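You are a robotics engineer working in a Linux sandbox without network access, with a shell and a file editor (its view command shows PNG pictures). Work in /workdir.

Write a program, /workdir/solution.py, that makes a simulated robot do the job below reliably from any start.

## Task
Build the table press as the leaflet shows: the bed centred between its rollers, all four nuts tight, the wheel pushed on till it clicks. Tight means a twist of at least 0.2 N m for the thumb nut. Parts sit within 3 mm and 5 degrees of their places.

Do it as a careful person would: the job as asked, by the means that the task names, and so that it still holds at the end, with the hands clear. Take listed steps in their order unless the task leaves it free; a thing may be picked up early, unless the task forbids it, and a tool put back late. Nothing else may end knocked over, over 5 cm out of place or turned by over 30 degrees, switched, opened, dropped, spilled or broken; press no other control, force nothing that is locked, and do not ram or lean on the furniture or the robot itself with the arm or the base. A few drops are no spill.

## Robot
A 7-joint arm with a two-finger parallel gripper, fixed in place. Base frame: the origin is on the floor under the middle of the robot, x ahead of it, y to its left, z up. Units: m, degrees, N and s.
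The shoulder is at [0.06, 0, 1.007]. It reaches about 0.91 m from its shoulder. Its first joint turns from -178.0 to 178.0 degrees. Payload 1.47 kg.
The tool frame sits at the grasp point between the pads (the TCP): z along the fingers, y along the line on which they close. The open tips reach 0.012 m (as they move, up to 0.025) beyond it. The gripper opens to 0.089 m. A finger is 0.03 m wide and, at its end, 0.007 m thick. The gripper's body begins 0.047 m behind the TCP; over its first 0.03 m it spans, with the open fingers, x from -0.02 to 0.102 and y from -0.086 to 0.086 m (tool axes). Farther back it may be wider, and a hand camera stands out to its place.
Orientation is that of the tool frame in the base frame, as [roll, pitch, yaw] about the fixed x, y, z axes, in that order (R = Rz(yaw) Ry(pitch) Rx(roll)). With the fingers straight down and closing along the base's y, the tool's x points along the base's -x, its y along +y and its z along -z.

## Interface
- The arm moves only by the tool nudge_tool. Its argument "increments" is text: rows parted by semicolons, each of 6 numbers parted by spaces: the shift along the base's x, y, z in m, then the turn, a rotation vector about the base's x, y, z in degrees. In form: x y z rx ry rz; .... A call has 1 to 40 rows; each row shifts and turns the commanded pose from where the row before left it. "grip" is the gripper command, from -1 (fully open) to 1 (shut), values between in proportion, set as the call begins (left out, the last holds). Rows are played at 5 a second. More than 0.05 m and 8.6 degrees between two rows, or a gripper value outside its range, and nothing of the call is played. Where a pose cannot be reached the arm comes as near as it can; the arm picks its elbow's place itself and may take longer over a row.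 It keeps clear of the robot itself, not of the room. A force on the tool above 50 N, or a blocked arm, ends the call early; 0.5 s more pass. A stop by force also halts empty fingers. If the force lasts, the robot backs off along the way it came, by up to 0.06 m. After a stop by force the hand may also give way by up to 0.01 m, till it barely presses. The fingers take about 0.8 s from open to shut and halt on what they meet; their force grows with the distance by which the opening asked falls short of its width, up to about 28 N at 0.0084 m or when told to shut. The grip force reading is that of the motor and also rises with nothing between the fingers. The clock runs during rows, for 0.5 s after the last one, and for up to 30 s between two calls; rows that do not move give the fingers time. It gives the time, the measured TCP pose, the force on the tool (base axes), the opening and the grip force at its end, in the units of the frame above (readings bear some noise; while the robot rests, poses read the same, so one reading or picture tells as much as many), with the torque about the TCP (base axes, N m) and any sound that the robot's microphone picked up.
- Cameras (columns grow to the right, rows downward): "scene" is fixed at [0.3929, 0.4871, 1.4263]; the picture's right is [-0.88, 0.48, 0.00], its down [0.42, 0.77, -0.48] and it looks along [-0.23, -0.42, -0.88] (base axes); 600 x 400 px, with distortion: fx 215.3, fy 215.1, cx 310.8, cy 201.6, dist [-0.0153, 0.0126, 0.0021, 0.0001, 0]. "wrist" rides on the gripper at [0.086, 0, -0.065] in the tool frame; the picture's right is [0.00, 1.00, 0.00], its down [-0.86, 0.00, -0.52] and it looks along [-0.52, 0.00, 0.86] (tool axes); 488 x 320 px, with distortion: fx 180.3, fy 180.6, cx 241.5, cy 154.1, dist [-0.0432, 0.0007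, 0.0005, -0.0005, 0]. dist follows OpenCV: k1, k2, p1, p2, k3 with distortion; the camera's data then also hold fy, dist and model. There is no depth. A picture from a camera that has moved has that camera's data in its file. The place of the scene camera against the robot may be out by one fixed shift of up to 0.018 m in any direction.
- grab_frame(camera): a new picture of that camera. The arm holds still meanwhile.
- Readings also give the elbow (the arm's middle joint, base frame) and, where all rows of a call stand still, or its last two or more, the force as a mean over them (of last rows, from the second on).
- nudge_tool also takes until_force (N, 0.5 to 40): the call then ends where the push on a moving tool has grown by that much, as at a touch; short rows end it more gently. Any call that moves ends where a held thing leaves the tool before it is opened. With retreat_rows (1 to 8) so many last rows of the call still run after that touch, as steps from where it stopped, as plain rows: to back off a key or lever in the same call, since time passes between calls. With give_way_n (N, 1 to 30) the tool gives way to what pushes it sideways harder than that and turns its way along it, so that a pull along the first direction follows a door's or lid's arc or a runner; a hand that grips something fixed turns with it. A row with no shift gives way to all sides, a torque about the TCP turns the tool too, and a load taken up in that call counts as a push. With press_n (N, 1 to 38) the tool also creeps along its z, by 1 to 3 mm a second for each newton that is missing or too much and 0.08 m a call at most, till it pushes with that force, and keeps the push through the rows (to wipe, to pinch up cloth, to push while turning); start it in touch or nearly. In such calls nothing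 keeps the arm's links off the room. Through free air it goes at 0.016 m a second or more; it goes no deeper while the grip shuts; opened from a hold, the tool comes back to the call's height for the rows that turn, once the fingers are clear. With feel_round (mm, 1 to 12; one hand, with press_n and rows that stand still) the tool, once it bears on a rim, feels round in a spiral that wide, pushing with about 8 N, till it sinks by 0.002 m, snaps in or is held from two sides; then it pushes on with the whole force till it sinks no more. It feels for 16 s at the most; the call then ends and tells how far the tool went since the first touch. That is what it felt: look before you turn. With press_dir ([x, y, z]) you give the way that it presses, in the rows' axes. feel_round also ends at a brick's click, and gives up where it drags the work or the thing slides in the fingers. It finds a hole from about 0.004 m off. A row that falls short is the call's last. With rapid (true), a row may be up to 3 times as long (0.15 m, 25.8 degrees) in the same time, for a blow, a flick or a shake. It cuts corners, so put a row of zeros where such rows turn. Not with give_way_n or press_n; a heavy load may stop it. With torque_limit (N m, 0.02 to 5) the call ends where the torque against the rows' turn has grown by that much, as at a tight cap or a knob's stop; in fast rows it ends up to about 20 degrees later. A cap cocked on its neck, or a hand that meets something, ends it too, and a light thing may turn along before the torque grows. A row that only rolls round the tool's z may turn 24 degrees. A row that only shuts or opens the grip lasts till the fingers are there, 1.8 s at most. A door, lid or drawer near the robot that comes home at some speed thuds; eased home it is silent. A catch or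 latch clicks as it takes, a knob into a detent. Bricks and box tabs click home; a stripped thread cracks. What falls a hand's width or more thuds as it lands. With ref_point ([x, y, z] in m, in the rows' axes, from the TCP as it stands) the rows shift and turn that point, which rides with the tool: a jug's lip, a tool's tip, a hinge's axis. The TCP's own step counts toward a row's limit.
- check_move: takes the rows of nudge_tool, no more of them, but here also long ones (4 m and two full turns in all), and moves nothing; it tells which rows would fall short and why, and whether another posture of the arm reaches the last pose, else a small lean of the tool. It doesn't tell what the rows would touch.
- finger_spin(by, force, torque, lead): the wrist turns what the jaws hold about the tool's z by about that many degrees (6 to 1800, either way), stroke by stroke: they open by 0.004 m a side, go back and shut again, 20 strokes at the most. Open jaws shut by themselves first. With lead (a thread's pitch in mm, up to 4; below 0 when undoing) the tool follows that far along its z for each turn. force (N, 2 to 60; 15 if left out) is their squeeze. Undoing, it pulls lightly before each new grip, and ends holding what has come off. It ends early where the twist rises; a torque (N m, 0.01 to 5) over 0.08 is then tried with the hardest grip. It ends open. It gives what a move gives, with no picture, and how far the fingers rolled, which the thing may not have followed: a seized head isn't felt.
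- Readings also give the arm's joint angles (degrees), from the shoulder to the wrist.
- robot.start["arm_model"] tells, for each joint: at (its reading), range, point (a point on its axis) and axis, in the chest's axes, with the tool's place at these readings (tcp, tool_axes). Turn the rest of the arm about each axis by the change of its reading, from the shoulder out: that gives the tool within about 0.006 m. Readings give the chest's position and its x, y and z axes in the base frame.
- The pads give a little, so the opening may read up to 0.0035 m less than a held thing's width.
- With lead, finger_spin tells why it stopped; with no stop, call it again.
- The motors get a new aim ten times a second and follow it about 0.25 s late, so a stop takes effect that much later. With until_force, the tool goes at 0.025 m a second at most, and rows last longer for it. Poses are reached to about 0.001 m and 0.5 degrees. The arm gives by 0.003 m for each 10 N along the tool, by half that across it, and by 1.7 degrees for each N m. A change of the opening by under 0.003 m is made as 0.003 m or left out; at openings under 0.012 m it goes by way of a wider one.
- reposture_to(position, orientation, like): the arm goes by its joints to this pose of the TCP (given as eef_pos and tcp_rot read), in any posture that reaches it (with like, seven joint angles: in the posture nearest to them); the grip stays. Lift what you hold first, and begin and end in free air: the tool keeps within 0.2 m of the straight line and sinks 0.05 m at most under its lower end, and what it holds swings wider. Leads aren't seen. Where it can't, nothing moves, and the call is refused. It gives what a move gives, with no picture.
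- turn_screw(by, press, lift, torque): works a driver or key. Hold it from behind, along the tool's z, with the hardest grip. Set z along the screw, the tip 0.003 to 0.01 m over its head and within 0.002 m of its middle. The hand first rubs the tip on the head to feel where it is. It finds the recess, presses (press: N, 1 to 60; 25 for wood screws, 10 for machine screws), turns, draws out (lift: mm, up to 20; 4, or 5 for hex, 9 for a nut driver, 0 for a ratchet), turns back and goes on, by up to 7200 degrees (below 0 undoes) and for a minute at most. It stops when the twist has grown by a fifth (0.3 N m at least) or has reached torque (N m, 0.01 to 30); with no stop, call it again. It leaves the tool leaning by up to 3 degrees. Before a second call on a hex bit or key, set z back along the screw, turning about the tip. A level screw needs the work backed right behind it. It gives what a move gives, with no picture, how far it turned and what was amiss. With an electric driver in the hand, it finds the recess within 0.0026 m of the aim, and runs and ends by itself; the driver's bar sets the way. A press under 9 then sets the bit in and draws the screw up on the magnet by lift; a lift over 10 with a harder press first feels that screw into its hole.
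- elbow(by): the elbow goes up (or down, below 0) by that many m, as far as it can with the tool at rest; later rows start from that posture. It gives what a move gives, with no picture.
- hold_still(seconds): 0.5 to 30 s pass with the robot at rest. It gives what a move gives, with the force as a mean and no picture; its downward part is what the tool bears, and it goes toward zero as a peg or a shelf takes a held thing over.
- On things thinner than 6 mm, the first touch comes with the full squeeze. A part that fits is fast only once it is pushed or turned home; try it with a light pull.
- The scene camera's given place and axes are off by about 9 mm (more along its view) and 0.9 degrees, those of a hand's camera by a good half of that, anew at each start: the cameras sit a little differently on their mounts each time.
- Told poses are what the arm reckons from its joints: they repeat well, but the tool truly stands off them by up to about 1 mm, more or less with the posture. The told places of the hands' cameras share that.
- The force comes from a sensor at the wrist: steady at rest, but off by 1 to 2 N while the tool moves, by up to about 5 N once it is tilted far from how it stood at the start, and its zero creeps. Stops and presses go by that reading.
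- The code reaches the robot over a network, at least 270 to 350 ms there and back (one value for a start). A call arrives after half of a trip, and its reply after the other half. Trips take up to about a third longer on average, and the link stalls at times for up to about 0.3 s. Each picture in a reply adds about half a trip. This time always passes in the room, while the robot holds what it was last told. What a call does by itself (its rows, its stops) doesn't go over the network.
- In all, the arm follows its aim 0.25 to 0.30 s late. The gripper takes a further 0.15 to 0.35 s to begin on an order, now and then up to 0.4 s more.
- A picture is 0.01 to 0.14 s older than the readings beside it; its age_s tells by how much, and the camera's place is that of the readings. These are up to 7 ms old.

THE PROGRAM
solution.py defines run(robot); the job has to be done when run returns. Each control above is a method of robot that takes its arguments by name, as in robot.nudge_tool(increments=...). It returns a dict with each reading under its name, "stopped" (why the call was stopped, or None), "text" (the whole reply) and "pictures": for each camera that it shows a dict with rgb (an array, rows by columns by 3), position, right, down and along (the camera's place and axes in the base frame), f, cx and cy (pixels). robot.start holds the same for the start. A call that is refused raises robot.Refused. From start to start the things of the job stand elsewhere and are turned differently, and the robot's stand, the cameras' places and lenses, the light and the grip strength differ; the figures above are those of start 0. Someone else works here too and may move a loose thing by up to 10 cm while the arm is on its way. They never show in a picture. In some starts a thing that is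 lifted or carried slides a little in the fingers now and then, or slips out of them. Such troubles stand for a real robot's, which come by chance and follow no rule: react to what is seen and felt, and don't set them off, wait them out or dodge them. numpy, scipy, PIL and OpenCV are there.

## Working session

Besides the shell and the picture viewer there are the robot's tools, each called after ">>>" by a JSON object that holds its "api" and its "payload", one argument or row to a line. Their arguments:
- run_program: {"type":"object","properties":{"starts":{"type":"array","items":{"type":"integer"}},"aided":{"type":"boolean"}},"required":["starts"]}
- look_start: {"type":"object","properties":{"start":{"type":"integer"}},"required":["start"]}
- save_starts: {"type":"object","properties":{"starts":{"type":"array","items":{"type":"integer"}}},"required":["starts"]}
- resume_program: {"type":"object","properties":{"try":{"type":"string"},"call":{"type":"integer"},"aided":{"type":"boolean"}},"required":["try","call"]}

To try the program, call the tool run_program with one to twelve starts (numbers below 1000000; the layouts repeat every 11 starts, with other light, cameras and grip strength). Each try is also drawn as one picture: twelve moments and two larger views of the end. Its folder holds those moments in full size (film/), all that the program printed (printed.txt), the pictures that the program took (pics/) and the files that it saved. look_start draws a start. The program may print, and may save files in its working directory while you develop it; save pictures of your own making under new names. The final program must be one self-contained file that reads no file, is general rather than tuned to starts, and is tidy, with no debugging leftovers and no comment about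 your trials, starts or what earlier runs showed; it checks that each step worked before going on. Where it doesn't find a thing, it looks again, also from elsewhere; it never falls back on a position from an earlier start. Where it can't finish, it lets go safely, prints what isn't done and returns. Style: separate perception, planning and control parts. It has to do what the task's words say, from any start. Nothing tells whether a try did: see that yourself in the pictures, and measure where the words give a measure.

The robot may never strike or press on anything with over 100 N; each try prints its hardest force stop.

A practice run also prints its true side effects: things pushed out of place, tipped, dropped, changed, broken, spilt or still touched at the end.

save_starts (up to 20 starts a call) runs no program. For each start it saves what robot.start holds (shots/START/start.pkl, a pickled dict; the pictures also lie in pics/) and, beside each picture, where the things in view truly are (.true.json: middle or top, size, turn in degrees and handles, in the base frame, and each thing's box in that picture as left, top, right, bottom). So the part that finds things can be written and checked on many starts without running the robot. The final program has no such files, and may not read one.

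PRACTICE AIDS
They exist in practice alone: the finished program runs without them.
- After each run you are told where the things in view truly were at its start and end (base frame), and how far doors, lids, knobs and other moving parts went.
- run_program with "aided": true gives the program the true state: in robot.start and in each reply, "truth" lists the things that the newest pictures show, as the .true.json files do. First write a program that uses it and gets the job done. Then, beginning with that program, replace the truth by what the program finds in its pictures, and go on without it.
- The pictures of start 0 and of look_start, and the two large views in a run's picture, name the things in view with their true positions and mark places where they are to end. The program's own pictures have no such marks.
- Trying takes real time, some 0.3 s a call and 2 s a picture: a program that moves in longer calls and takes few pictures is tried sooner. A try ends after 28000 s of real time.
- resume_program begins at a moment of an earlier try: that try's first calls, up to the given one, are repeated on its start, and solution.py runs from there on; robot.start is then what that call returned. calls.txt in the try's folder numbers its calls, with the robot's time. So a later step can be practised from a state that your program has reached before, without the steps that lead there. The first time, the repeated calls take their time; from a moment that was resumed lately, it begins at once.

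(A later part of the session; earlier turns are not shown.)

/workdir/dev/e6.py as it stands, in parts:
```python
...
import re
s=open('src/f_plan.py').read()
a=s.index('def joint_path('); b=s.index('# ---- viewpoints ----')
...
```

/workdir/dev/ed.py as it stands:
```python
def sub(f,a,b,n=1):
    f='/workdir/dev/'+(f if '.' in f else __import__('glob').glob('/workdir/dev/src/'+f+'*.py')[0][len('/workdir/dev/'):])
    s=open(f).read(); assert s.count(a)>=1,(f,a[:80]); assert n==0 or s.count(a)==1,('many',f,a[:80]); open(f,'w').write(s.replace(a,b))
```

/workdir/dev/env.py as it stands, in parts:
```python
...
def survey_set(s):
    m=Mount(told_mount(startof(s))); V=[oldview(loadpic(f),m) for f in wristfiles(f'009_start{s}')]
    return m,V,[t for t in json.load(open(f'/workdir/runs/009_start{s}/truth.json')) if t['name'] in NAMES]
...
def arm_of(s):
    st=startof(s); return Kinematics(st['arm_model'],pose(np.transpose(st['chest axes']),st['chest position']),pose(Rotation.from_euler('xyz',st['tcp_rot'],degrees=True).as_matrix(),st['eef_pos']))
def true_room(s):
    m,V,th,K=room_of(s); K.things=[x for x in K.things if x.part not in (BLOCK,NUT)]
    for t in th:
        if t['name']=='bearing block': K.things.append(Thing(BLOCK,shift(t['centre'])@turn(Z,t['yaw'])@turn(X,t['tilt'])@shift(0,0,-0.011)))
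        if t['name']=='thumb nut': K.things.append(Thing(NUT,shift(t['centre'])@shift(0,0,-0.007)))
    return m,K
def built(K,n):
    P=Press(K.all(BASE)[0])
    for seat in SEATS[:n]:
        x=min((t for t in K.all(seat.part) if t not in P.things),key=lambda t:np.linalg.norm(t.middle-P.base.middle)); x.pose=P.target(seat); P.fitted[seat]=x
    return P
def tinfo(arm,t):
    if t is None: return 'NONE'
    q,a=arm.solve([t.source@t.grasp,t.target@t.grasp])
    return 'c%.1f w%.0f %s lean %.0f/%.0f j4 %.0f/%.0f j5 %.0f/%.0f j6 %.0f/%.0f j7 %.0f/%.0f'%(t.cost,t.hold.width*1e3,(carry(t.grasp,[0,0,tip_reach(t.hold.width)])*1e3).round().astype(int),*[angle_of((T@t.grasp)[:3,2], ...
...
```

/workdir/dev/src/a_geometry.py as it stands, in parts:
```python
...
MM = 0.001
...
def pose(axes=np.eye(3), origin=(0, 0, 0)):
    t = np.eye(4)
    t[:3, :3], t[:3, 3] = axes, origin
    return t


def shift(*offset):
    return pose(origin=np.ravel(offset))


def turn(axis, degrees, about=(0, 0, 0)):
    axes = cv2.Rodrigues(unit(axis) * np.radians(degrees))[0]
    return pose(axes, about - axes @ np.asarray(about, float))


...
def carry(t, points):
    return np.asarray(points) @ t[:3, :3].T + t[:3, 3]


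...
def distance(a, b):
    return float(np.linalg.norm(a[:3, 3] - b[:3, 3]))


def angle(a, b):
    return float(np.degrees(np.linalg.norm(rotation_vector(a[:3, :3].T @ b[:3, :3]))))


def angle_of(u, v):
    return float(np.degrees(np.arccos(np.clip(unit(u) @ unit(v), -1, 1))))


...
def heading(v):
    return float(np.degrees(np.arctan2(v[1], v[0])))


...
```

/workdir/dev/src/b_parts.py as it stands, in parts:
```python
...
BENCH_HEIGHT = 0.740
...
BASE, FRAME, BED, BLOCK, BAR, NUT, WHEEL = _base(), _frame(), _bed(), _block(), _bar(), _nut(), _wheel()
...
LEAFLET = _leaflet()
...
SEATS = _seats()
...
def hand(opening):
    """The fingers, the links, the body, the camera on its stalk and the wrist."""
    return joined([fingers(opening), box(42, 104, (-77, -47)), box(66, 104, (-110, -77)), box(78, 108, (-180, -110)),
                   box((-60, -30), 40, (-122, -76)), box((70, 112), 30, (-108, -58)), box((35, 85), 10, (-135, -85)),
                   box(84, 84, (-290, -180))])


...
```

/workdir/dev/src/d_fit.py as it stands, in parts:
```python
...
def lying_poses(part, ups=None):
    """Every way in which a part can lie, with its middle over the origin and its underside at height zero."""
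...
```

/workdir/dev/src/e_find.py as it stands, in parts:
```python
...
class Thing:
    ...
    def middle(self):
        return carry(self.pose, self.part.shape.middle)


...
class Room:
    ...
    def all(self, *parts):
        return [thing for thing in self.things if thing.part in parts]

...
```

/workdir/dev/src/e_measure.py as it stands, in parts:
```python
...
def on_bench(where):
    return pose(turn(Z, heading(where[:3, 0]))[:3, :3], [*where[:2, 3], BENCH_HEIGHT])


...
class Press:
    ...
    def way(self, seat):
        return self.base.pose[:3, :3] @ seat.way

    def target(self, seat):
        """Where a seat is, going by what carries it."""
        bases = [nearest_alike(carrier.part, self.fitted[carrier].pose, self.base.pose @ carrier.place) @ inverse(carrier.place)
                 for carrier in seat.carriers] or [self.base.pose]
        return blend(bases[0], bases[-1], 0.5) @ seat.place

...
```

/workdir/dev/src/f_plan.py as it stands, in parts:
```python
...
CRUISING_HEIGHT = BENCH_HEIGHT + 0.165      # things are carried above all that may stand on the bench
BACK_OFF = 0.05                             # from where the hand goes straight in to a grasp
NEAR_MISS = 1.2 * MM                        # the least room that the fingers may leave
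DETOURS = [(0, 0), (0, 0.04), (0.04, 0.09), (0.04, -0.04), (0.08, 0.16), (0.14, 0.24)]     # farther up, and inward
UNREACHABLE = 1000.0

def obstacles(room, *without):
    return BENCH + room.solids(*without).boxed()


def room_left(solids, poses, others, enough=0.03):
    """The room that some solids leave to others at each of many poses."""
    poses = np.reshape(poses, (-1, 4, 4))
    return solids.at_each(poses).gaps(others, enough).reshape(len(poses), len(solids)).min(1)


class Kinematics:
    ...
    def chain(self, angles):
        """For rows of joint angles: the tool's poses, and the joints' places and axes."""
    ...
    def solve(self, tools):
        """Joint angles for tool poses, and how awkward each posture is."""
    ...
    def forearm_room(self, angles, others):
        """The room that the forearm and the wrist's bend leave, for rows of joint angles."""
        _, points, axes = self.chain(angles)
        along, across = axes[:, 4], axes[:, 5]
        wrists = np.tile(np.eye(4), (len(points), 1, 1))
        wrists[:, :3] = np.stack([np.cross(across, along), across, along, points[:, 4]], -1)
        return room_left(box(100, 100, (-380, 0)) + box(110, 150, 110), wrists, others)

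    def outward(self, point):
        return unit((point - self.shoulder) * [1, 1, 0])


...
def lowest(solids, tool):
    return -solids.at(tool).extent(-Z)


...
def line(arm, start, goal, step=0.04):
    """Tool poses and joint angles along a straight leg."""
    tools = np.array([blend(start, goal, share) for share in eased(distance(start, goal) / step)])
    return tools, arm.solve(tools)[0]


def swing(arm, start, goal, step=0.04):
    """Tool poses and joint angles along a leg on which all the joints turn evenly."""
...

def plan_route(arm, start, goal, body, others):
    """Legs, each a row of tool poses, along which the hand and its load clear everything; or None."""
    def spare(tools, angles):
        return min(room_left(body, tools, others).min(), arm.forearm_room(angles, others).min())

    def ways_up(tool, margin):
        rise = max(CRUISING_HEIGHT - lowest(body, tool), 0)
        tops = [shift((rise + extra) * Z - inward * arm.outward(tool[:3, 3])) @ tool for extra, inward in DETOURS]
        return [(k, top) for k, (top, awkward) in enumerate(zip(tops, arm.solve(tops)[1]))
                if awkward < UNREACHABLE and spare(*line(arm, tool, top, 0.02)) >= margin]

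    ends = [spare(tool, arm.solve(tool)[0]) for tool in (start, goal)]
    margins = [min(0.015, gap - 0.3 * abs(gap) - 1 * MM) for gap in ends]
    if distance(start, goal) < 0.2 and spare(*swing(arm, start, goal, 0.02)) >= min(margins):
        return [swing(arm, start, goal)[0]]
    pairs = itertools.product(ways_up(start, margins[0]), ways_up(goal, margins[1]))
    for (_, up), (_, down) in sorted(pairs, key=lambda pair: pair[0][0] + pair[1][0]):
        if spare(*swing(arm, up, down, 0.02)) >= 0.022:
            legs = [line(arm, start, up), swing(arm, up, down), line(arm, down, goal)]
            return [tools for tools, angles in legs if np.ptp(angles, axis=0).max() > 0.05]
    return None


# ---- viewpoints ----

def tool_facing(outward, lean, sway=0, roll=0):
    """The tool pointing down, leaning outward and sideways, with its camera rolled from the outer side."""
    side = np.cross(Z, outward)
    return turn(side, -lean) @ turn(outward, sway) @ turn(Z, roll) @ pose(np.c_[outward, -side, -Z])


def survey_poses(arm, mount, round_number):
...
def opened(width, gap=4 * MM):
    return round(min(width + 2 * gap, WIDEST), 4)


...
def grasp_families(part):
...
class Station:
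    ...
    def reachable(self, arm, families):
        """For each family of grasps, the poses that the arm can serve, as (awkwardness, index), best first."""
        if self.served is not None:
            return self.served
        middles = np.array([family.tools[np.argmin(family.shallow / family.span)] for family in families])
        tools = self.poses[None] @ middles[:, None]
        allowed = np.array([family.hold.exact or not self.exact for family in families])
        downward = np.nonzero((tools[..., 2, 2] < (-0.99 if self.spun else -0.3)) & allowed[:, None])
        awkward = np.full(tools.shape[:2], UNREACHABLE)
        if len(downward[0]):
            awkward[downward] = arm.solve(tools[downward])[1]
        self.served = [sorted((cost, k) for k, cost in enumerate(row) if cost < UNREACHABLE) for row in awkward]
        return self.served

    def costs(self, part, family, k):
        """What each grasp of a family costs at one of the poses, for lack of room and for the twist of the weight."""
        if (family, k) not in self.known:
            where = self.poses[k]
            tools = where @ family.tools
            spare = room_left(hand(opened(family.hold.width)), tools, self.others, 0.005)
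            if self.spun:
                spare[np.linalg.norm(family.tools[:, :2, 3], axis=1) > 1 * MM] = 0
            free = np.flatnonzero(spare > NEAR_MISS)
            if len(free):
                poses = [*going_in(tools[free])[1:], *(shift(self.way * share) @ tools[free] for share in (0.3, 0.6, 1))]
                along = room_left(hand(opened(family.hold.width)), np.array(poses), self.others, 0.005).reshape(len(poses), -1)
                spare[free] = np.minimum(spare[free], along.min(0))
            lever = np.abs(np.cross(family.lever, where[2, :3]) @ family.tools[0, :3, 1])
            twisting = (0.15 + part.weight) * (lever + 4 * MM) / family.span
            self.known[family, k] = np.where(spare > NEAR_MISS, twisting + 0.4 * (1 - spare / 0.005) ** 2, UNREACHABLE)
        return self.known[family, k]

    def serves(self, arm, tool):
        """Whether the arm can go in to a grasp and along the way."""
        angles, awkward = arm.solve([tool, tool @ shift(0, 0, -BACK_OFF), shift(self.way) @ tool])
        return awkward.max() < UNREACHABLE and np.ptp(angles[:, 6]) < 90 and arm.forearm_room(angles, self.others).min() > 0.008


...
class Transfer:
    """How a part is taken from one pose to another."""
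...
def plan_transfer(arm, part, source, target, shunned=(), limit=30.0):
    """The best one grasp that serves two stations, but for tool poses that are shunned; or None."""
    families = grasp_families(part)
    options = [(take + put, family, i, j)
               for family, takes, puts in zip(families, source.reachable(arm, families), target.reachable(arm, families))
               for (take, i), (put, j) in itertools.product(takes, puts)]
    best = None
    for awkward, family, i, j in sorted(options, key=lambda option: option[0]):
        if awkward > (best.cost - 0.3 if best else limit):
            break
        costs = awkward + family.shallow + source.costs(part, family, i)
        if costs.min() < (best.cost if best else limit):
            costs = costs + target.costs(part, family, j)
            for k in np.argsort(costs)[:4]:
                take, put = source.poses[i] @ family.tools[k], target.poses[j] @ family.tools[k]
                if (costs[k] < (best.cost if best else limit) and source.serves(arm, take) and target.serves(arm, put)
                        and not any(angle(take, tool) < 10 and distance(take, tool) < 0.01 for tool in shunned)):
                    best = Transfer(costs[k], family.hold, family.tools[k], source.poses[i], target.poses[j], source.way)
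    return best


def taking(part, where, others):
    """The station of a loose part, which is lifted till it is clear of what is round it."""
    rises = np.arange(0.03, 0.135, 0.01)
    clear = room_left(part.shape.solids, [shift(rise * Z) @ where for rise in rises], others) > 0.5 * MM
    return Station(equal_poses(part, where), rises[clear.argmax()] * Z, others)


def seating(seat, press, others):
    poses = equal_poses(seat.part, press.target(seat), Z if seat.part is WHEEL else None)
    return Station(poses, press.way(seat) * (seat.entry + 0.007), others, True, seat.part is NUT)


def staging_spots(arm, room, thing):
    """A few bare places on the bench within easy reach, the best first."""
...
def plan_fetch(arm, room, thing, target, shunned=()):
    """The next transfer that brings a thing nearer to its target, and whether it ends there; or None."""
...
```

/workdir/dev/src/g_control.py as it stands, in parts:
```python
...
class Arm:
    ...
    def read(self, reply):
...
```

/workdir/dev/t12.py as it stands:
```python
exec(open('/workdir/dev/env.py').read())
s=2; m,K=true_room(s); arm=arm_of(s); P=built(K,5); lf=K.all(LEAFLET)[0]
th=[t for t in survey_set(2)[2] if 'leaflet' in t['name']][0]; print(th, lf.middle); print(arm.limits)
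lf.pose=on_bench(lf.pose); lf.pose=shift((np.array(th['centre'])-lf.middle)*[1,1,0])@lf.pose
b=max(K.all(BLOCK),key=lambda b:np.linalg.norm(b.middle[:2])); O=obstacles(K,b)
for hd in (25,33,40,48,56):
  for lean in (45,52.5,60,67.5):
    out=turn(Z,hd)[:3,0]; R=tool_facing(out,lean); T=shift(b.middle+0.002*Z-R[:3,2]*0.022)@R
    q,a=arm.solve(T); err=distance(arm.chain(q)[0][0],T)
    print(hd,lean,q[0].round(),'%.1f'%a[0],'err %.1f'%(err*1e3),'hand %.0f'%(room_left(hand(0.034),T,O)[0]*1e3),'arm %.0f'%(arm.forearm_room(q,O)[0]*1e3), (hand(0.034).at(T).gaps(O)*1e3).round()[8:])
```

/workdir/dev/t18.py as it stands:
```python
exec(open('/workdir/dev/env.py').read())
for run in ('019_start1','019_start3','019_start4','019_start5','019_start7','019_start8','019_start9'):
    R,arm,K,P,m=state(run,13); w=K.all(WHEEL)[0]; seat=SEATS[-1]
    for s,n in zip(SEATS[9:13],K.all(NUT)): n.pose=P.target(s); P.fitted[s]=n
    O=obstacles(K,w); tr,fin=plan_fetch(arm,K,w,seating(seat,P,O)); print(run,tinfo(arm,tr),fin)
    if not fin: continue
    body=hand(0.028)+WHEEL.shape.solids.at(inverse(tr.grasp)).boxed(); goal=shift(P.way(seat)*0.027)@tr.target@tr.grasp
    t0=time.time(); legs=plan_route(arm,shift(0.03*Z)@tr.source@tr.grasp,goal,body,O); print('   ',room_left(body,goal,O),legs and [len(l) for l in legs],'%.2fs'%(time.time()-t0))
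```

```bash
cd /workdir/dev; cat > e7.py <<'EOF'
from ed import sub
sub('f_', '''DETOURS = [(0, 0), (0, 0.04), (0.04, 0.09), (0.04, -0.04), (0.08, 0.16), (0.14, 0.24)]     # farther up, and inward
''', '''DETOURS = [(0, 0), (0, 0.04), (0.04, 0.09), (0.04, -0.04), (0.08, 0.16), (0.14, 0.24)]     # farther up, and inward
''')
a=open('src/f_plan.py').read()
i=a.index('def plan_route'); j=a.index('# ---- viewpoints')
a=a[:i]+'''def plan_route(arm, start, goal, body, others):
    """Legs, each a row of tool poses, along which the hand and its load clear everything; or None."""
    def spare(tools, angles):
        return min(room_left(body, tools, others).min(), arm.forearm_room(angles, others).min())

    def ways_up(tool, margin):
        """Clear ways to the cruising height, as (rank, bend, top): straight up to the bend, and on from there."""
        rise = max(CRUISING_HEIGHT - lowest(body, tool), 0)
        bends = np.array([shift(share * rise * Z) @ tool for share in (0, 0.35, 0.7)])
        tops = np.array([shift((rise + extra) * Z - inward * arm.outward(tool[:3, 3])) @ tool for extra, inward in DETOURS])
        bends = [bend for bend in bends[arm.solve(bends)[1] < UNREACHABLE] if spare(*line(arm, tool, bend, 0.02)) >= margin]
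        for rank in np.flatnonzero(arm.solve(tops)[1] < UNREACHABLE):
            clear = (bend for bend in bends or [tool] if spare(*line(arm, bend, tops[rank], 0.02)) >= margin)
            yield from ((rank, bend, tops[rank]) for bend in itertools.islice(clear, 1))

    ends = np.array([spare(tool, arm.solve(tool)[0]) for tool in (start, goal)])
    for caution in (1, 0.4):
        margins = np.minimum(0.015, ends - 0.3 * np.abs(ends) - 1 * MM)
        margins = np.minimum(margins, caution * margins)
        if distance(start, goal) < 0.2 and spare(*swing(arm, start, goal, 0.02)) >= margins.min():
            return [swing(arm, start, goal)[0]]
        pairs = itertools.product(ways_up(start, margins[0]), ways_up(goal, margins[1]))
        for (_, leaving, up), (_, coming, down) in sorted(pairs, key=lambda pair: pair[0][0] + pair[1][0]):
            if spare(*swing(arm, up, down, 0.02)) >= 0.008 + 0.014 * caution:
                legs = [line(arm, start, leaving), line(arm, leaving, up), swing(arm, up, down),
                        line(arm, down, coming), line(arm, coming, goal)]
                return [tools for tools, angles in legs if np.ptp(angles, axis=0).max() > 0.05]
    return None


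'''+a[j:]
open('src/f_plan.py','w').write(a)
EOF
python3 e7.py; python3 t18.py; python3 t12.py 2>&1 | cut -c1-150
```

```text
019_start1 c6.0 w28 [10  0 16] lean 46/60 j4 96/168 j5 -69/89 j6 45/59 j7 121/76 True
    [0.0098] [8, 36, 9] 0.39s
019_start3 c4.9 w28 [  0 -12  17] lean 60/42 j4 77/65 j5 -80/-34 j6 55/88 j7 126/2 True
    [0.0073] [8, 30, 7, 5] 0.43s
019_start4 c5.1 w28 [-11   0  17] lean 53/47 j4 83/143 j5 -72/78 j6 53/45 j7 123/86 True
    [0.0098] [8, 32, 9] 0.37s
019_start5 c6.0 w28 [  0 -11  17] lean 53/47 j4 86/145 j5 -70/-95 j6 56/36 j7 125/-86 True
    [0.0098] [8, 61, 9] 0.36s
019_start7 c4.2 w28 [ 0 11 17] lean 53/40 j4 102/71 j5 -73/21 j6 54/95 j7 132/6 True
    [0.0046] [8, 31, 8] 0.41s
019_start8 c5.7 w28 [-12   0  17] lean 61/41 j4 67/134 j5 -73/83 j6 63/31 j7 123/105 True
    [0.0098] [8, 34, 9] 0.37s
019_start9 c5.1 w28 [11  0 17] lean 53/47 j4 77/137 j5 -68/-83 j6 56/41 j7 121/-88 True
    [0.0098] [8, 60, 9] 0.36s
{'name': 'press leaflet', 'centre': [0.614, 0.63, 0.873], 'size': [0.42, 0.193, 0.265], 'yaw': -43.0, 'tilt': 0, 'foot_top_z': [0.74, 1.005]} [0.6047 
[[-175.  175.]
 [-116.  118.]
 [-175.  175.]
 [  -3.  181.]
 [-175.  175.]
 [ -95.  178.]
 [-175.  175.]]
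25 45 [ 31.  76.   0.  49. -21.  11.  25.] 1000.0 err 0.0 hand -25 arm -9 [ 30. -25.  30. -22. -10.  14.  30.  30.  30.  30.  17.]
25 52.5 [ 28.  77.   0.  49. -54.   3.  56.] 1000.0 err 0.0 hand -23 arm 2 [ 30. -23.  30. -19.  -6.  21.   8.  25.  29.  30.   1.]
25 60 [ 39.  82.   0.  46.  54. -14. -46.] 1000.0 err 3.1 hand -22 arm -73 [ 30. -22.  30. -18.  -4.  24.  -3.  10.  27.  30. -12.]
25 67.5 [ 37.  86.   0.  48.  28. -24. -21.] 1000.0 err 0.0 hand -29 arm -93 [ 24. -24.  26. -20.  -7.  18. -10.  -5.  28.  30. -29.]
33 45 [32. 76.  0. 50.  7.  9. -8.] 1000.0 err 0.0 hand -17 arm -21 [ 30. -17.  30. -13.  -3.  22.  22.  30.  30.  30.  30.]
33 52.5 [ 34.  77.   0.  52.  35.  -2. -34.] 1000.0 err 0.0 hand -15 arm -36 [ 30. -15.  30. -10.   1.  29.  15.  24.  30.  30.  26.]
33 60 [ 29.  79.   0.  56. -13. -15.  11.] 1000.0 err 0.0 hand -13 arm -10 [ 30. -13.  30.  -8.   5.  30.  13.  10.  30.  30.  17.]
33 67.5 [ 30.  84.   0.  53.  -7. -25.   5.] 1000.0 err 0.0 hand -15 arm -40 [ 24. -15.  26. -10.   2.  19.  12.  -5.  30.  30.  12.]
40 45 [ 32.  77.   0.  47.  27.  13. -33.] 2.6 err 0.0 hand -10 arm -9 [ 30. -10.  30.  -5.   3.  29.  30.  30.  30.  30.  30.]
40 52.5 [ 34.  77.   0.  48.  60.   5. -63.] 1000.0 err 0.0 hand -8 arm -22 [30. -8. 30. -2.  8. 30. 30. 24. 30. 30. 30.]
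40 60 [  35.   79.    0.   42.  100.    5. -102.] 1000.0 err 0.0 hand -7 arm -25 [30. -6. 30.  0. 11. 30. 30. 10. 30. 30. 30.]
40 67.5 [  33.   78.    0.   42.  137.   10. -140.] 1000.0 err 0.0 hand -7 arm -13 [24. -7. 26. -1.  9. 20. 15. -5. 30. 30. 30.]
48 45 [ 30.  78.   0.  43.  39.  20. -50.] 2.3 err 0.0 hand -3 arm 5 [30. -3. 30.  4. 10. 30. 30. 30. 30. 30. 30.]
48 52.5 [ 32.  77.   0.  46.  66.  14. -75.] 3.3 err 0.0 hand -1 arm 2 [30. -0. 30.  7. 14. 30. 30. 25. 30. 30. 30.]
48 60 [  32.   77.    0.   45.   95.   14. -104.] 5.3 err 0.0 hand -1 arm -17 [30.  1. 30.  8. 18. 30. 30. 10. 30. 30. 30.]
48 67.5 [  30.   77.    0.   47.  120.   19. -129.] 7.8 err 0.0 hand -5 arm -14 [24.  0. 26.  7. 15. 20. 15. -5. 30. 30. 29.]
56 45 [ 28.  82.   0.  34.  42.  29. -59.] 1000.0 err 0.0 hand 0 arm 30 [30.  3. 30. 10. 16. 30. 30. 30. 30. 30. 30.]
56 52.5 [ 29.  79.   0.  42.  65.  23. -81.] 2.8 err 0.0 hand -1 arm 30 [30.  6. 30. 13. 21. 30. 30. 24. 30. 30. 30.]
56 60 [  29.   78.    0.   44.   88.   23. -102.] 4.2 err 0.0 hand -1 arm 17 [30.  8. 30. 15. 24. 30. 30. 10. 30. 30. 30.]
56 67.5 [  28.   78.    0.   46.  107.   27. -121.] 6.0 err 0.0 hand -5 arm 10 [24.  7. 26. 14. 20. 19. 18. -5. 30. 30. 29.]
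```

```bash
cd /workdir/dev; ls /workdir/runs | tr '\n' ' '; ls /workdir/shots 2>/dev/null | tr '\n' ' '; cat > t20.py <<'EOF'
exec(open('/workdir/dev/env.py').read())
for s in range(11):
    m,V,th=survey_set(s)
    print(s,' '.join('%s %.2f'%(t['name'].split()[-1][:3],np.hypot(t['centre'][0]-0.06,t['centre'][1])) for t in sorted(th,key=lambda t:-np.hypot(t['centre'][0]-0.06,t['centre'][1]))[:7] if 'board' not in t['name']))
for t in survey_set(2)[2]: print(t['name'],t['centre'],t['yaw'],t['tilt'])
EOF
python3 t20.py
```

```text
002_start6 003_start6 004_start6 005_start6 006_start6 007_start6 008_start9 009_start0 009_start1 009_start10 009_start2 009_start3 009_start4 009_start5 009_start6 009_start7 009_start8 009_start9 010_start8 011_start8 012_start8 013_start0 014_start0 015_start0 016_start0 017_start0 018_start0 019_start1 019_start3 019_start4 019_start5 019_start6 019_start7 019_start8 019_start9 020_start0 0 1 10 2 3 4 5 6 7 8 9 0 lea 0.81 fra 0.71 blo 0.71 fra 0.66 whe 0.65 bar 0.61 nut 0.61
1 fra 0.77 lea 0.75 blo 0.67 whe 0.65 nut 0.61 nut 0.60 nut 0.56
2 blo 0.86 lea 0.84 fra 0.82 whe 0.74 fra 0.71 nut 0.70 nut 0.69
3 lea 0.80 blo 0.75 fra 0.73 whe 0.72 fra 0.71 nut 0.68 nut 0.66
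4 blo 0.83 lea 0.80 whe 0.70 fra 0.70 nut 0.65 nut 0.65 nut 0.61
5 lea 0.79 fra 0.79 blo 0.76 fra 0.67 whe 0.67 nut 0.62 nut 0.62
6 fra 0.77 lea 0.75 fra 0.70 blo 0.68 whe 0.62 nut 0.59 nut 0.58
7 fra 0.84 blo 0.74 lea 0.74 whe 0.61 fra 0.60 bar 0.59 nut 0.58
8 lea 0.84 blo 0.82 whe 0.73 nut 0.69 nut 0.68 fra 0.67 fra 0.66
9 lea 0.83 fra 0.75 whe 0.70 blo 0.70 nut 0.67 bar 0.66 nut 0.65
10 blo 0.79 lea 0.75 whe 0.68 nut 0.66 fra 0.65 fra 0.64 nut 0.63
press base [0.517, 0.425, 0.805] 131.0 0
side frame [0.211, 0.81, 0.785] 88.0 0
side frame [0.083, 0.706, 0.785] -164.0 0
bare roller [0.56, 0.112, 0.764] 45.0 90
felted roller [0.616, 0.154, 0.764] 45.0 90
press bed [0.282, 0.566, 0.772] -45.0 0
bearing block [0.63, 0.375, 0.751] -137.0 90
bridge bar [0.191, 0.428, 0.759] -115.0 16
bearing block [0.798, 0.448, 0.751] -42.0 0
bridge bar [0.413, 0.53, 0.761] 160.0 0
thumb nut [0.698, 0.285, 0.755] -45.0 0
thumb nut [0.645, 0.232, 0.755] -45.0 0
thumb nut [0.676, 0.16, 0.755] 129.0 0
thumb nut [0.735, 0.125, 0.755] -45.0 0
star wheel [0.77, 0.209, 0.765] -45.0 0
roller board [0.655, 0.179, 0.747] -45.0 0
frame board [0.274, 0.575, 0.753] -45.0 0
press leaflet [0.614, 0.63, 0.873] -43.0 0
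```

>>> {"api": "look_start", "payload": {
  "start": 2
}}

```text
time: 0.0
eef_pos: [0.377, 0.1062, 1.1048]
tcp_rot: [-180.0, 0.0, -179.9]
wrist_force: [0.0, 0.0, 0.0]
moment: [0.0, 0.0, 0.0]
gripper_width: 0.0888
gripper_force: 0.0
joint angles: [68.4, -35.7, -34.1, 119.3, -19.2, 91.3, -141.0]
elbow: [0.0371, -0.137, 1.2701]
chest position: [-0.0001, 0.0001, 1.0071]
chest axes: [[1.0, 0.0002, 0.0], [-0.0002, 1.0, 0.0], [0.0, 0.0, 1.0]]
pictures: runs/021_start2/pics/000_scene.png, runs/021_start2/pics/000_wrist.png
```

View /workdir/runs/021_start2/pics/000_scene.png

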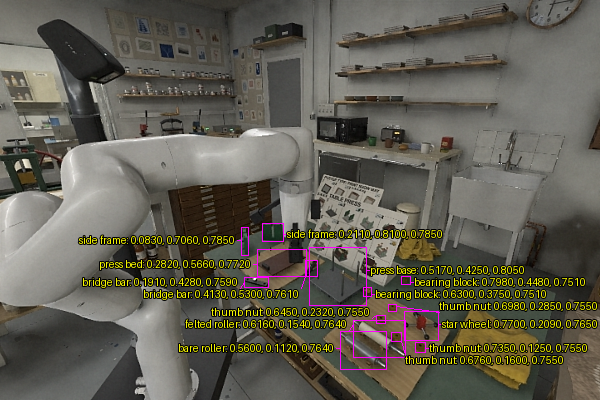

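```bash
cd /workdir/dev; cat > t21.py <<'EOF'
exec(open('/workdir/dev/env.py').read())
s=2; m,K=true_room(s); arm=arm_of(s); P=built(K,5); lf=K.all(LEAFLET)[0]
th=[t for t in survey_set(2)[2] if 'leaflet' in t['name']][0]
print(lf.middle,heading(lf.pose[:3,0]))
lf.pose=on_bench(lf.pose); lf.pose=shift((np.array(th['centre'])-lf.middle)*[1,1,0])@lf.pose
b=max(K.all(BLOCK),key=lambda b:np.linalg.norm(b.middle[:2])); O=obstacles(K,b)
S=taking(BLOCK,b.pose,O)
for f in grasp_families(BLOCK):
    T=S.poses[0]@f.tools
    if T[0,2,2]>-0.3: continue
    hd=heading(T[0,:3,2])
    if not 30<hd<100: continue
    if T[0,2,0]<0: continue
    q,a=arm.solve(T); err=np.linalg.norm(arm.chain(q)[0][:,:3,3]-T[:,:3,3],axis=1)
    c=S.costs(BLOCK,f,0); fr=arm.forearm_room(q,O)
    ok=(c<1000)&(err<3e-4)
    if not ok.any(): continue
    k=np.flatnonzero(ok)[np.argmax(q[ok,3])]
    print('hd %.0f lean %.0f'%(hd,angle_of(T[0,:3,2],-Z)),f.hold.exact,ok.sum(),q[k].round(),'a %.1f c %.1f sh %.1f fore %.0f hand %.1f'%(a[k],c[k],f.shallow[k],fr[k]*1e3,room_left(hand(opened(f.hold.width)),T[k],O)[0]*1e3),S.serves(arm,T[k]), arm.solve([T[k]@shift(0,0,-BACK_OFF),shift(S.way)@T[k]])[0][:,3:6].round().tolist())
t0=time.time(); tr,fin=plan_fetch(arm,K,b,seating(SEATS[5],P,O)); print(tinfo(arm,tr),fin,time.time()-t0)
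EOF
python3 t21.py
```

```text
[0.6047 0.6094 0.8841] -42.74458486292205
hd 48 lean 38 True 20 [ 29.  75.   0.  45.  26.  27. -38.] a 1.5 c 1.8 sh 1.7 fore 18 hand 2.3 True [[65.0, 31.0, 22.0], [48.0, 25.0, 28.0]]
hd 48 lean 45 True 32 [ 31.  72.   0.  52.  46.  17. -57.] a 2.1 c 2.2 sh 1.7 fore 9 hand 2.9 True [[69.0, 57.0, 15.0], [55.0, 44.0, 18.0]]
hd 48 lean 52 True 36 [ 32.  72.   0.  53.  74.  13. -84.] a 3.5 c 1.8 sh 1.6 fore 5 hand 2.4 False [[69.0, 89.0, 13.0], [56.0, 71.0, 14.0]]
hd 48 lean 60 True 39 [  31.   73.    0.   52.  102.   15. -111.] a 5.6 c 1.8 sh 1.6 fore -9 hand 2.5 False [[70.0, 116.0, 18.0], [55.0, 99.0, 15.0]]
hd 48 lean 68 True 25 [  30.   72.    0.   53.  123.   20. -132.] a 8.0 c 1.4 sh 1.6 fore 1 hand 1.4 False [[73.0, 132.0, 26.0], [56.0, 121.0, 19.0]]
hd 63 lean 45 False 1 [ 26.  88.   0.  22.  42.  40. -63.] a 1000.0 c 0.8 sh 3.7 fore 30 hand 2.6 False [[56.0, 54.0, 32.0], [33.0, 44.0, 38.0]]
hd 63 lean 52 False 24 [ 26.  81.   0.  37.  63.  32. -83.] a 2.7 c 0.7 sh 3.6 fore 30 hand 2.8 True [[60.0, 73.0, 31.0], [42.0, 62.0, 32.0]]
hd 63 lean 60 False 31 [  26.   80.    0.   41.   81.   32. -100.] a 3.6 c 0.6 sh 3.6 fore 30 hand 3.7 True [[62.0, 90.0, 33.0], [45.0, 80.0, 32.0]]
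hd 63 lean 68 False 24 [  25.   80.    0.   42.   96.   35. -114.] a 5.0 c 0.6 sh 3.6 fore 30 hand 1.8 True [[64.0, 104.0, 38.0], [47.0, 96.0, 35.0]]
NONE True 4.401124715805054
```

```bash
cd /workdir/dev; cat > t22.py <<'EOF'
exec(open('/workdir/dev/env.py').read())
s=2; m,K=true_room(s); arm=arm_of(s); P=built(K,5); lf=K.all(LEAFLET)[0]
th=[t for t in survey_set(2)[2] if 'leaflet' in t['name']][0]
lf.pose=shift(*th['centre'][:2],0.74)@turn(Z,th['yaw'])@shift(0,-0.0965,0)
b=max(K.all(BLOCK),key=lambda b:np.linalg.norm(b.middle[:2])); O=obstacles(K,b)
S=taking(BLOCK,b.pose,O); F=grasp_families(BLOCK)
for f,r in zip(F,S.reachable(arm,F)):
    for a,k in r:
        c=S.costs(BLOCK,f,k); T=S.poses[k]@f.tools
        if c.min()<1000: print('hd %.0f lean %.0f'%(heading(T[0,:3,2]),angle_of(T[0,:3,2],-Z)),f.hold.exact,'a %.1f c %.1f'%(a,c.min()),[S.serves(arm,T[i]) for i in np.argsort(c+f.shallow)[:12]])
print(staging_spots(arm,K,b))
t0=time.time(); tr,fin=plan_fetch(arm,K,b,seating(SEATS[5],P,O)); print(tinfo(arm,tr),fin,time.time()-t0)
EOF
python3 t22.py
```

```text
[array([0.416, 0.232]), array([0.328, 0.324]), array([0.024, 0.62 ])]
NONE True 1.36629319190979
```

```bash
cd /workdir/dev; sed -i 's|^lf.pose=on_bench.*|lf.pose=shift(*th["centre"][:2],0.74)@turn(Z,th["yaw"])@shift(0,-0.0965,0); print(lf.middle)|' t21.py; sed -i 's/^    if T\[0,2,0\]<0: continue//' t21.py; python3 t21.py | cut -c1-200
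```

```text
[0.6047 0.6094 0.8841] -42.74458486292205
[0.5983 0.6131 0.8725]
hd 63 lean 52 False 1 [ 26.  81.   0.  37.  63.  32. -83.] a 2.7 c 0.8 sh 3.6 fore 30 hand 1.8 True [[60.0, 73.0, 31.0], [42.0, 62.0, 32.0]]
hd 63 lean 60 False 6 [  26.   80.    0.   41.   81.   32. -100.] a 3.6 c 0.7 sh 3.6 fore 30 hand 2.4 True [[62.0, 90.0, 33.0], [45.0, 80.0, 32.0]]
hd 63 lean 68 False 8 [  25.   80.    0.   42.   96.   35. -114.] a 5.0 c 0.6 sh 3.6 fore 30 hand 1.8 True [[64.0, 104.0, 38.0], [47.0, 96.0, 35.0]]
NONE True 1.8262200355529785
```

```bash
cd /workdir/dev; cat > e8.py <<'EOF'
from ed import sub
sub('f_', '''        middles = np.array([family.tools[np.argmin(family.shallow / family.span)] for family in families])
        tools = self.poses[None] @ middles[:, None]
''','''        middles = np.array([family.tools[np.argmin(family.shallow / family.span)] for family in families])
        tools = self.poses[None] @ middles[:, None] @ shift(0, 0, -0.012)
''')
sub('f_', '''            free = np.flatnonzero(spare > NEAR_MISS)
''','''            free = np.flatnonzero(spare > least)
''')
sub('f_', '''            where = self.poses[k]
            tools = where @ family.tools
''','''            where, least = self.poses[k], NEAR_MISS if self.exact else GRAZING
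            tools = where @ family.tools
''')
sub('f_', '''spare[np.linalg.norm(family.tools[:, :2, 3], axis=1) > 1 * MM] = 0''','''spare[np.linalg.norm(family.tools[:, :2, 3], axis=1) > 1 * MM] = least''')
sub('f_', '''            self.known[family, k] = np.where(spare > NEAR_MISS, twisting + 0.4 * (1 - spare / 0.005) ** 2, UNREACHABLE)
''','''            cramped = 0.4 * (1 - spare / 0.005) ** 2 + np.where(spare < NEAR_MISS, 6 + 2 * (NEAR_MISS - spare) / MM, 0)
            self.known[family, k] = np.where(spare > least, twisting + cramped, UNREACHABLE)
''')
sub('f_', '''    def serves(self, arm, tool):
        """Whether the arm can go in to a grasp and along the way."""
        angles, awkward = arm.solve([tool, tool @ shift(0, 0, -BACK_OFF), shift(self.way) @ tool])
        return awkward.max() < UNREACHABLE and np.ptp(angles[:, 6]) < 90 and arm.forearm_room(angles, self.others).min() > 0.008
''','''    def serves(self, arm, tools):
        """For each of some grasps, whether the arm can go in to it and along the way."""
        angles, awkward = arm.solve([tools, tools @ shift(0, 0, -BACK_OFF), shift(self.way) @ tools])
        good = (awkward < UNREACHABLE) & (arm.forearm_room(angles, self.others) > 0.008)
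        return good.reshape(3, -1).all(0) & (np.ptp(angles[:, 6].reshape(3, -1), axis=0) < 90)
''')
sub('f_', '''        if awkward > (best.cost - 0.3 if best else limit):
            break
        costs = awkward + family.shallow + source.costs(part, family, i)
        if costs.min() < (best.cost if best else limit):
            costs = costs + target.costs(part, family, j)
            for k in np.argsort(costs)[:4]:
                take, put = source.poses[i] @ family.tools[k], target.poses[j] @ family.tools[k]
                if (costs[k] < (best.cost if best else limit) and source.serves(arm, take) and target.serves(arm, put)
                        and not any(angle(take, tool) < 10 and distance(take, tool) < 0.01 for tool in shunned)):
                    best = Transfer(costs[k], family.hold, family.tools[k], source.poses[i], target.poses[j], source.way)
    return best
''','''        if awkward > limit - 0.3:
            break
        costs = awkward + family.shallow + source.costs(part, family, i)
        if costs.min() < limit:
            costs = costs + target.costs(part, family, j)
        cheap = [k for k in np.argsort(costs)[:24] if costs[k] < limit and not is_shunned(source.poses[i] @ family.tools[k])]
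        if cheap:
            served = source.serves(arm, source.poses[i] @ family.tools[cheap]) & target.serves(arm, target.poses[j] @ family.tools[cheap])
            if served.any():
                k = cheap[served.argmax()]
                best, limit = Transfer(costs[k], family.hold, family.tools[k], source.poses[i], target.poses[j], source.way), costs[k]
    return best
''')
sub('f_','''    families = grasp_families(part)
    options =''','''    def is_shunned(take):
        return any(angle(take, tool) < 10 and distance(take, tool) < 0.01 for tool in shunned)

    families = grasp_families(part)
    options =''')
sub('f_','''NEAR_MISS = 1.2 * MM                        # the least room that the fingers may leave
''','''NEAR_MISS = 1.2 * MM                        # the least room that the fingers should leave
GRAZING = -2 * MM                           # and the least where a loose part can't be had otherwise
''')
EOF
python3 e8.py; python3 t22.py 2>&1 | tail -2; cat t14.py; ls t*.py | head -30; head -20 t11.py
```

```text
[array([0.416, 0.232]), array([0.328, 0.324]), array([0.024, 0.62 ])]
NONE True 1.5191967487335205
exec(open('/workdir/dev/env.py').read())
for s in map(int,sys.argv[1:]):
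    m,V,th,_=room_of(s); m,K=true_room(s); arm=arm_of(s)
    for t in K.all(LEAFLET,BOARD): anchor(t,V[1:10],K.solids(t,BOARD))
    P=built(K,0); f=min(K.all(FRAME),key=lambda t:np.linalg.norm(t.middle-P.base.middle)); O=obstacles(K,f)
    tr,fin=plan_fetch(arm,K,f,seating(SEATS[0],P,O)); 
    if not fin: print(s,'staged'); f.pose=tr.target; tr,fin=plan_fetch(arm,K,f,seating(SEATS[0],P,O))
    f.pose=tr.target; P.fitted[SEATS[0]]=f; t0=time.time()
    _pt=plan_transfer; log=[]
    def plan_transfer(*a):
        r=_pt(*a); log.append('%.1f'%r.cost if r else '-'); return r
    path=plan_elbow_room(arm,K,P,tr.target@tr.grasp,hand(0.016)); plan_transfer=_pt
    print(s,'%.1fs'%(time.time()-t0),' '.join(log),len(path) and ((inverse(P.base.pose)@path[-1])[:3,3]*1e3,heading((inverse(P.base.pose)@path[-1])[:3,0])))
t1.py
t10.py
t11.py
t12.py
t13.py
t14.py
t15.py
t16.py
t17.py
t18.py
t19.py
t2.py
t20.py
t21.py
t22.py
t3.py
t4.py
t5.py
t6.py
t7.py
t8.py
t9.py
exec(open('/workdir/dev/env.py').read())
for s in (3,7):
    m,K=true_room(s); arm=arm_of(s); P=built(K,13); w=K.all(WHEEL)[0]; seat=SEATS[-1]; B=P.base.pose.copy(); lf=K.all(LEAFLET)[0]
    def go():
        O=obstacles(K,w); return plan_transfer(arm,WHEEL,taking(WHEEL,w.pose,O),seating(seat,P,O))
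    for pull in (0,0.025,0.04,0.047,0.065,0.085):
        row=[]
        for yaw in (-27,-15,0,15,27):
            P.move_to(B@shift(-pull,0,0)@turn(Z,yaw,[0.055,0,0])); t=go()
            row.append('%3.0fmm '%(distance(B,P.base.pose)*1e3)+(' '.join(tinfo(arm,t).split()[:1]+[x for x in tinfo(arm,t).split() if '/' in x][:1])).ljust(12))
        print(s,pull,' | '.join(row))
```

```bash
cd /workdir/dev; python3 t22.py 2>&1 | cut -c1-150; cat >> t22.py <<'EOF'
spot=staging_spots(arm,K,b)[0]
for lying in lying_poses(BLOCK,[Z])[::4]:
    M=taking(BLOCK,shift(*spot,BENCH_HEIGHT)@lying,O); print(heading(lying[:3,0]),tinfo(arm,plan_transfer(arm,BLOCK,S,M)),'|',tinfo(arm,plan_transfer(arm,BLOCK,M,seating(SEATS[5],P,O))))
print(S.way)
EOF
python3 t22.py | tail -5
```

```text
[array([0.416, 0.232]), array([0.328, 0.324]), array([0.024, 0.62 ])]
NONE True 1.3321142196655273
59.99999999999999 NONE | c0.8 w23 [ 0  0 13] lean 8/8 j4 134/69 j5 11/-1 j6 36/74 j7 51/-4
90.0 NONE | c0.7 w23 [ 0  0 13] lean 8/8 j4 132/69 j5 6/-1 j6 40/74 j7 26/-4
119.99999999999999 NONE | c0.7 w23 [ 0  0 13] lean 8/8 j4 130/69 j5 1/-1 j6 41/74 j7 2/-4
150.0 NONE | c0.7 w23 [ 0  0 13] lean 8/8 j4 131/69 j5 -5/-1 j6 40/74 j7 -22/-4
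[0.   0.   0.03]
```

```bash
cd /workdir/dev; cat >> t22.py <<'EOF'
print('---')
for f,r in zip(F,S.reachable(arm,F)):
    for k in range(len(S.poses)):
        T=S.poses[k]@f.tools
        if T[0,2,2]>-0.3 or not 40<heading(T[0,:3,2])<80: continue
        c=S.costs(BLOCK,f,k); mid=np.argmin(f.shallow/f.span)
        if c.min()<1000: print('hd %.0f lean %.0f'%(heading(T[0,:3,2]),angle_of(T[0,:3,2],-Z)),'camera up' if T[0,2,0]>0 else 'down',r,'c %.1f'%c.min(),(c<1000).sum(),S.serves(arm,T[c<1000]).sum(),arm.solve(T[mid]@shift(0,0,-0.012))[0].round(), carry(f.tools[mid],[0,0,0.024])*1e3)
EOF
python3 t22.py | sed -n '/---/,$p' | cut -c1-170
```

```text
---
hd 63 lean 37 camera up [] c 9.3 6 0 [[ 27.  92.   0.  13.  27.  47. -50.]] [-3.6922 13.7796 -5.0915]
hd 63 lean 45 camera up [] c 8.4 13 0 [[ 27.  88.   0.  24.  42.  37. -63.]] [-4.3942 16.3992 -3.4777]
hd 63 lean 52 camera up [] c 0.8 23 5 [[ 27.  89.   0.  24.  56.  34. -75.]] [-5.0699 18.9211 -1.5308]
hd 63 lean 60 camera up [] c 0.5 31 24 [[ 27.  89.   0.  27.  73.  33. -91.]] [-5.7077 21.3015  0.7677]
hd 63 lean 68 camera up [] c 0.4 21 21 [[  26.   88.    0.   30.   91.   34. -107.]] [-6.2931 23.4861  3.4286]
hd 63 lean 38 down [] c 10.5 4 0 [[ 27.  94.   0.  10.  27.  48. 131.]] [  3.6922 -13.7796  -5.0915]
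hd 63 lean 37 down [] c 10.5 4 0 [[ 27.  94.   0.  10.  27.  48. 131.]] [-3.6922 13.7796 -5.0915]
hd 63 lean 67 camera up [] c 0.4 21 21 [[  26.   88.    0.   30.   91.   34. -107.]] [  6.2931 -23.4861   3.4286]
hd 63 lean 60 camera up [] c 0.5 31 24 [[ 27.  89.   0.  27.  73.  33. -91.]] [  5.7077 -21.3015   0.7677]
hd 63 lean 52 camera up [] c 0.8 23 5 [[ 27.  89.   0.  24.  56.  34. -75.]] [  5.0699 -18.9211  -1.5308]
hd 63 lean 45 camera up [] c 8.4 13 0 [[ 27.  88.   0.  24.  42.  37. -63.]] [  4.3942 -16.3992  -3.4777]
hd 63 lean 38 camera up [] c 9.3 6 0 [[ 27.  92.   0.  13.  27.  47. -50.]] [  3.6922 -13.7796  -5.0915]
hd 78 lean 15 camera up [] c 0.7 11 0 [[ 28.  92.   0.   4.  11.  73. -51.]] [-2.9184  5.0548 -8.2831]
hd 78 lean 23 camera up [] c 0.4 27 0 [[ 27.  95.   0.   1.  17.  69. -54.]] [-4.3529  7.5395 -7.5178]
hd 78 lean 30 camera up [] c 0.4 45 0 [[ 25.  94.   0.   4.  24.  64. -58.]] [-5.7691  9.9923 -6.4847]
hd 78 lean 38 camera up [] c 0.3 48 0 [[ 24.  94.   0.   8.  32.  58. -65.]] [-7.161  12.4032 -5.1648]
hd 78 lean 45 camera up [] c 0.2 53 0 [[ 23.  91.   0.  15.  43.  52. -74.]] [-8.5179 14.7534 -3.5357]
hd 78 lean 52 camera up [] c 0.2 53 0 [[ 23.  88.   0.  24.  57.  48. -86.]] [-9.8232 17.0143 -1.5752]
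hd 78 lean 60 camera up [] c 0.2 51 0 [[  22.   83.    0.   35.   72.   47. -100.]] [-11.0547  19.1473   0.7351]
hd 78 lean 68 camera up [] c 0.3 38 0 [[  21.   91.    0.   23.   80.   50. -104.]] [-12.1846  21.1043   3.406 ]
hd 78 lean 45 down [] c 0.6 16 0 [[ 23.  91.   0.  16.  43.  52. 106.]] [  8.5179 -14.7534  -3.5357]
hd 78 lean 38 down [] c 0.3 48 0 [[ 24.  94.   0.   8.  32.  58. 115.]] [  7.161  -12.4032  -5.1648]
hd 78 lean 30 down [] c 0.4 45 0 [[ 25.  94.   0.   4.  24.  63. 121.]] [ 5.7691 -9.9923 -6.4847]
hd 78 lean 23 down [] c 0.4 27 0 [[ 27.  95.   0.   1.  17.  68. 126.]] [ 4.3529 -7.5395 -7.5178]
hd 78 lean 15 down [] c 0.7 11 0 [[ 28.  94.   0.   1.  11.  73. 129.]] [ 2.9184 -5.0548 -8.2831]
hd 78 lean 15 down [] c 0.7 11 0 [[ 28.  94.   0.   1.  11.  73. 129.]] [-2.9184  5.0548 -8.2831]
hd 78 lean 23 down [] c 0.4 27 0 [[ 27.  95.   0.   1.  17.  68. 126.]] [-4.3529  7.5395 -7.5178]
hd 78 lean 30 down [] c 0.4 45 0 [[ 25.  94.   0.   4.  24.  63. 121.]] [-5.7691  9.9923 -6.4847]
hd 78 lean 38 down [] c 0.3 48 0 [[ 24.  94.   0.   8.  32.  58. 115.]] [-7.161  12.4032 -5.1648]
hd 78 lean 45 down [] c 0.6 16 0 [[ 23.  91.   0.  16.  43.  52. 106.]] [-8.5179 14.7534 -3.5357]
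hd 78 lean 67 camera up [] c 0.3 38 0 [[  21.   91.    0.   23.   80.   50. -104.]] [ 12.1846 -21.1043   3.406 ]
hd 78 lean 60 camera up [] c 0.2 51 0 [[  22.   83.    0.   35.   72.   47. -100.]] [ 11.0547 -19.1473   0.7351]
hd 78 lean 53 camera up [] c 0.2 53 0 [[ 23.  88.   0.  24.  57.  48. -86.]] [  9.8232 -17.0143  -1.5752]
hd 78 lean 45 camera up [] c 0.2 53 0 [[ 23.  91.   0.  15.  43.  52. -74.]] [  8.5179 -14.7534  -3.5357]
hd 78 lean 38 camera up [] c 0.3 48 0 [[ 24.  94.   0.   8.  32.  58. -65.]] [  7.161  -12.4032  -5.1648]
hd 78 lean 30 camera up [] c 0.4 45 0 [[ 25.  94.   0.   4.  24.  64. -58.]] [ 5.7691 -9.9923 -6.4847]
hd 78 lean 23 camera up [] c 0.4 27 0 [[ 27.  95.   0.   1.  17.  69. -54.]] [ 4.3529 -7.5395 -7.5178]
hd 78 lean 15 camera up [] c 0.7 11 0 [[ 28.  92.   0.   4.  11.  73. -51.]] [ 2.9184 -5.0548 -8.2831]
```

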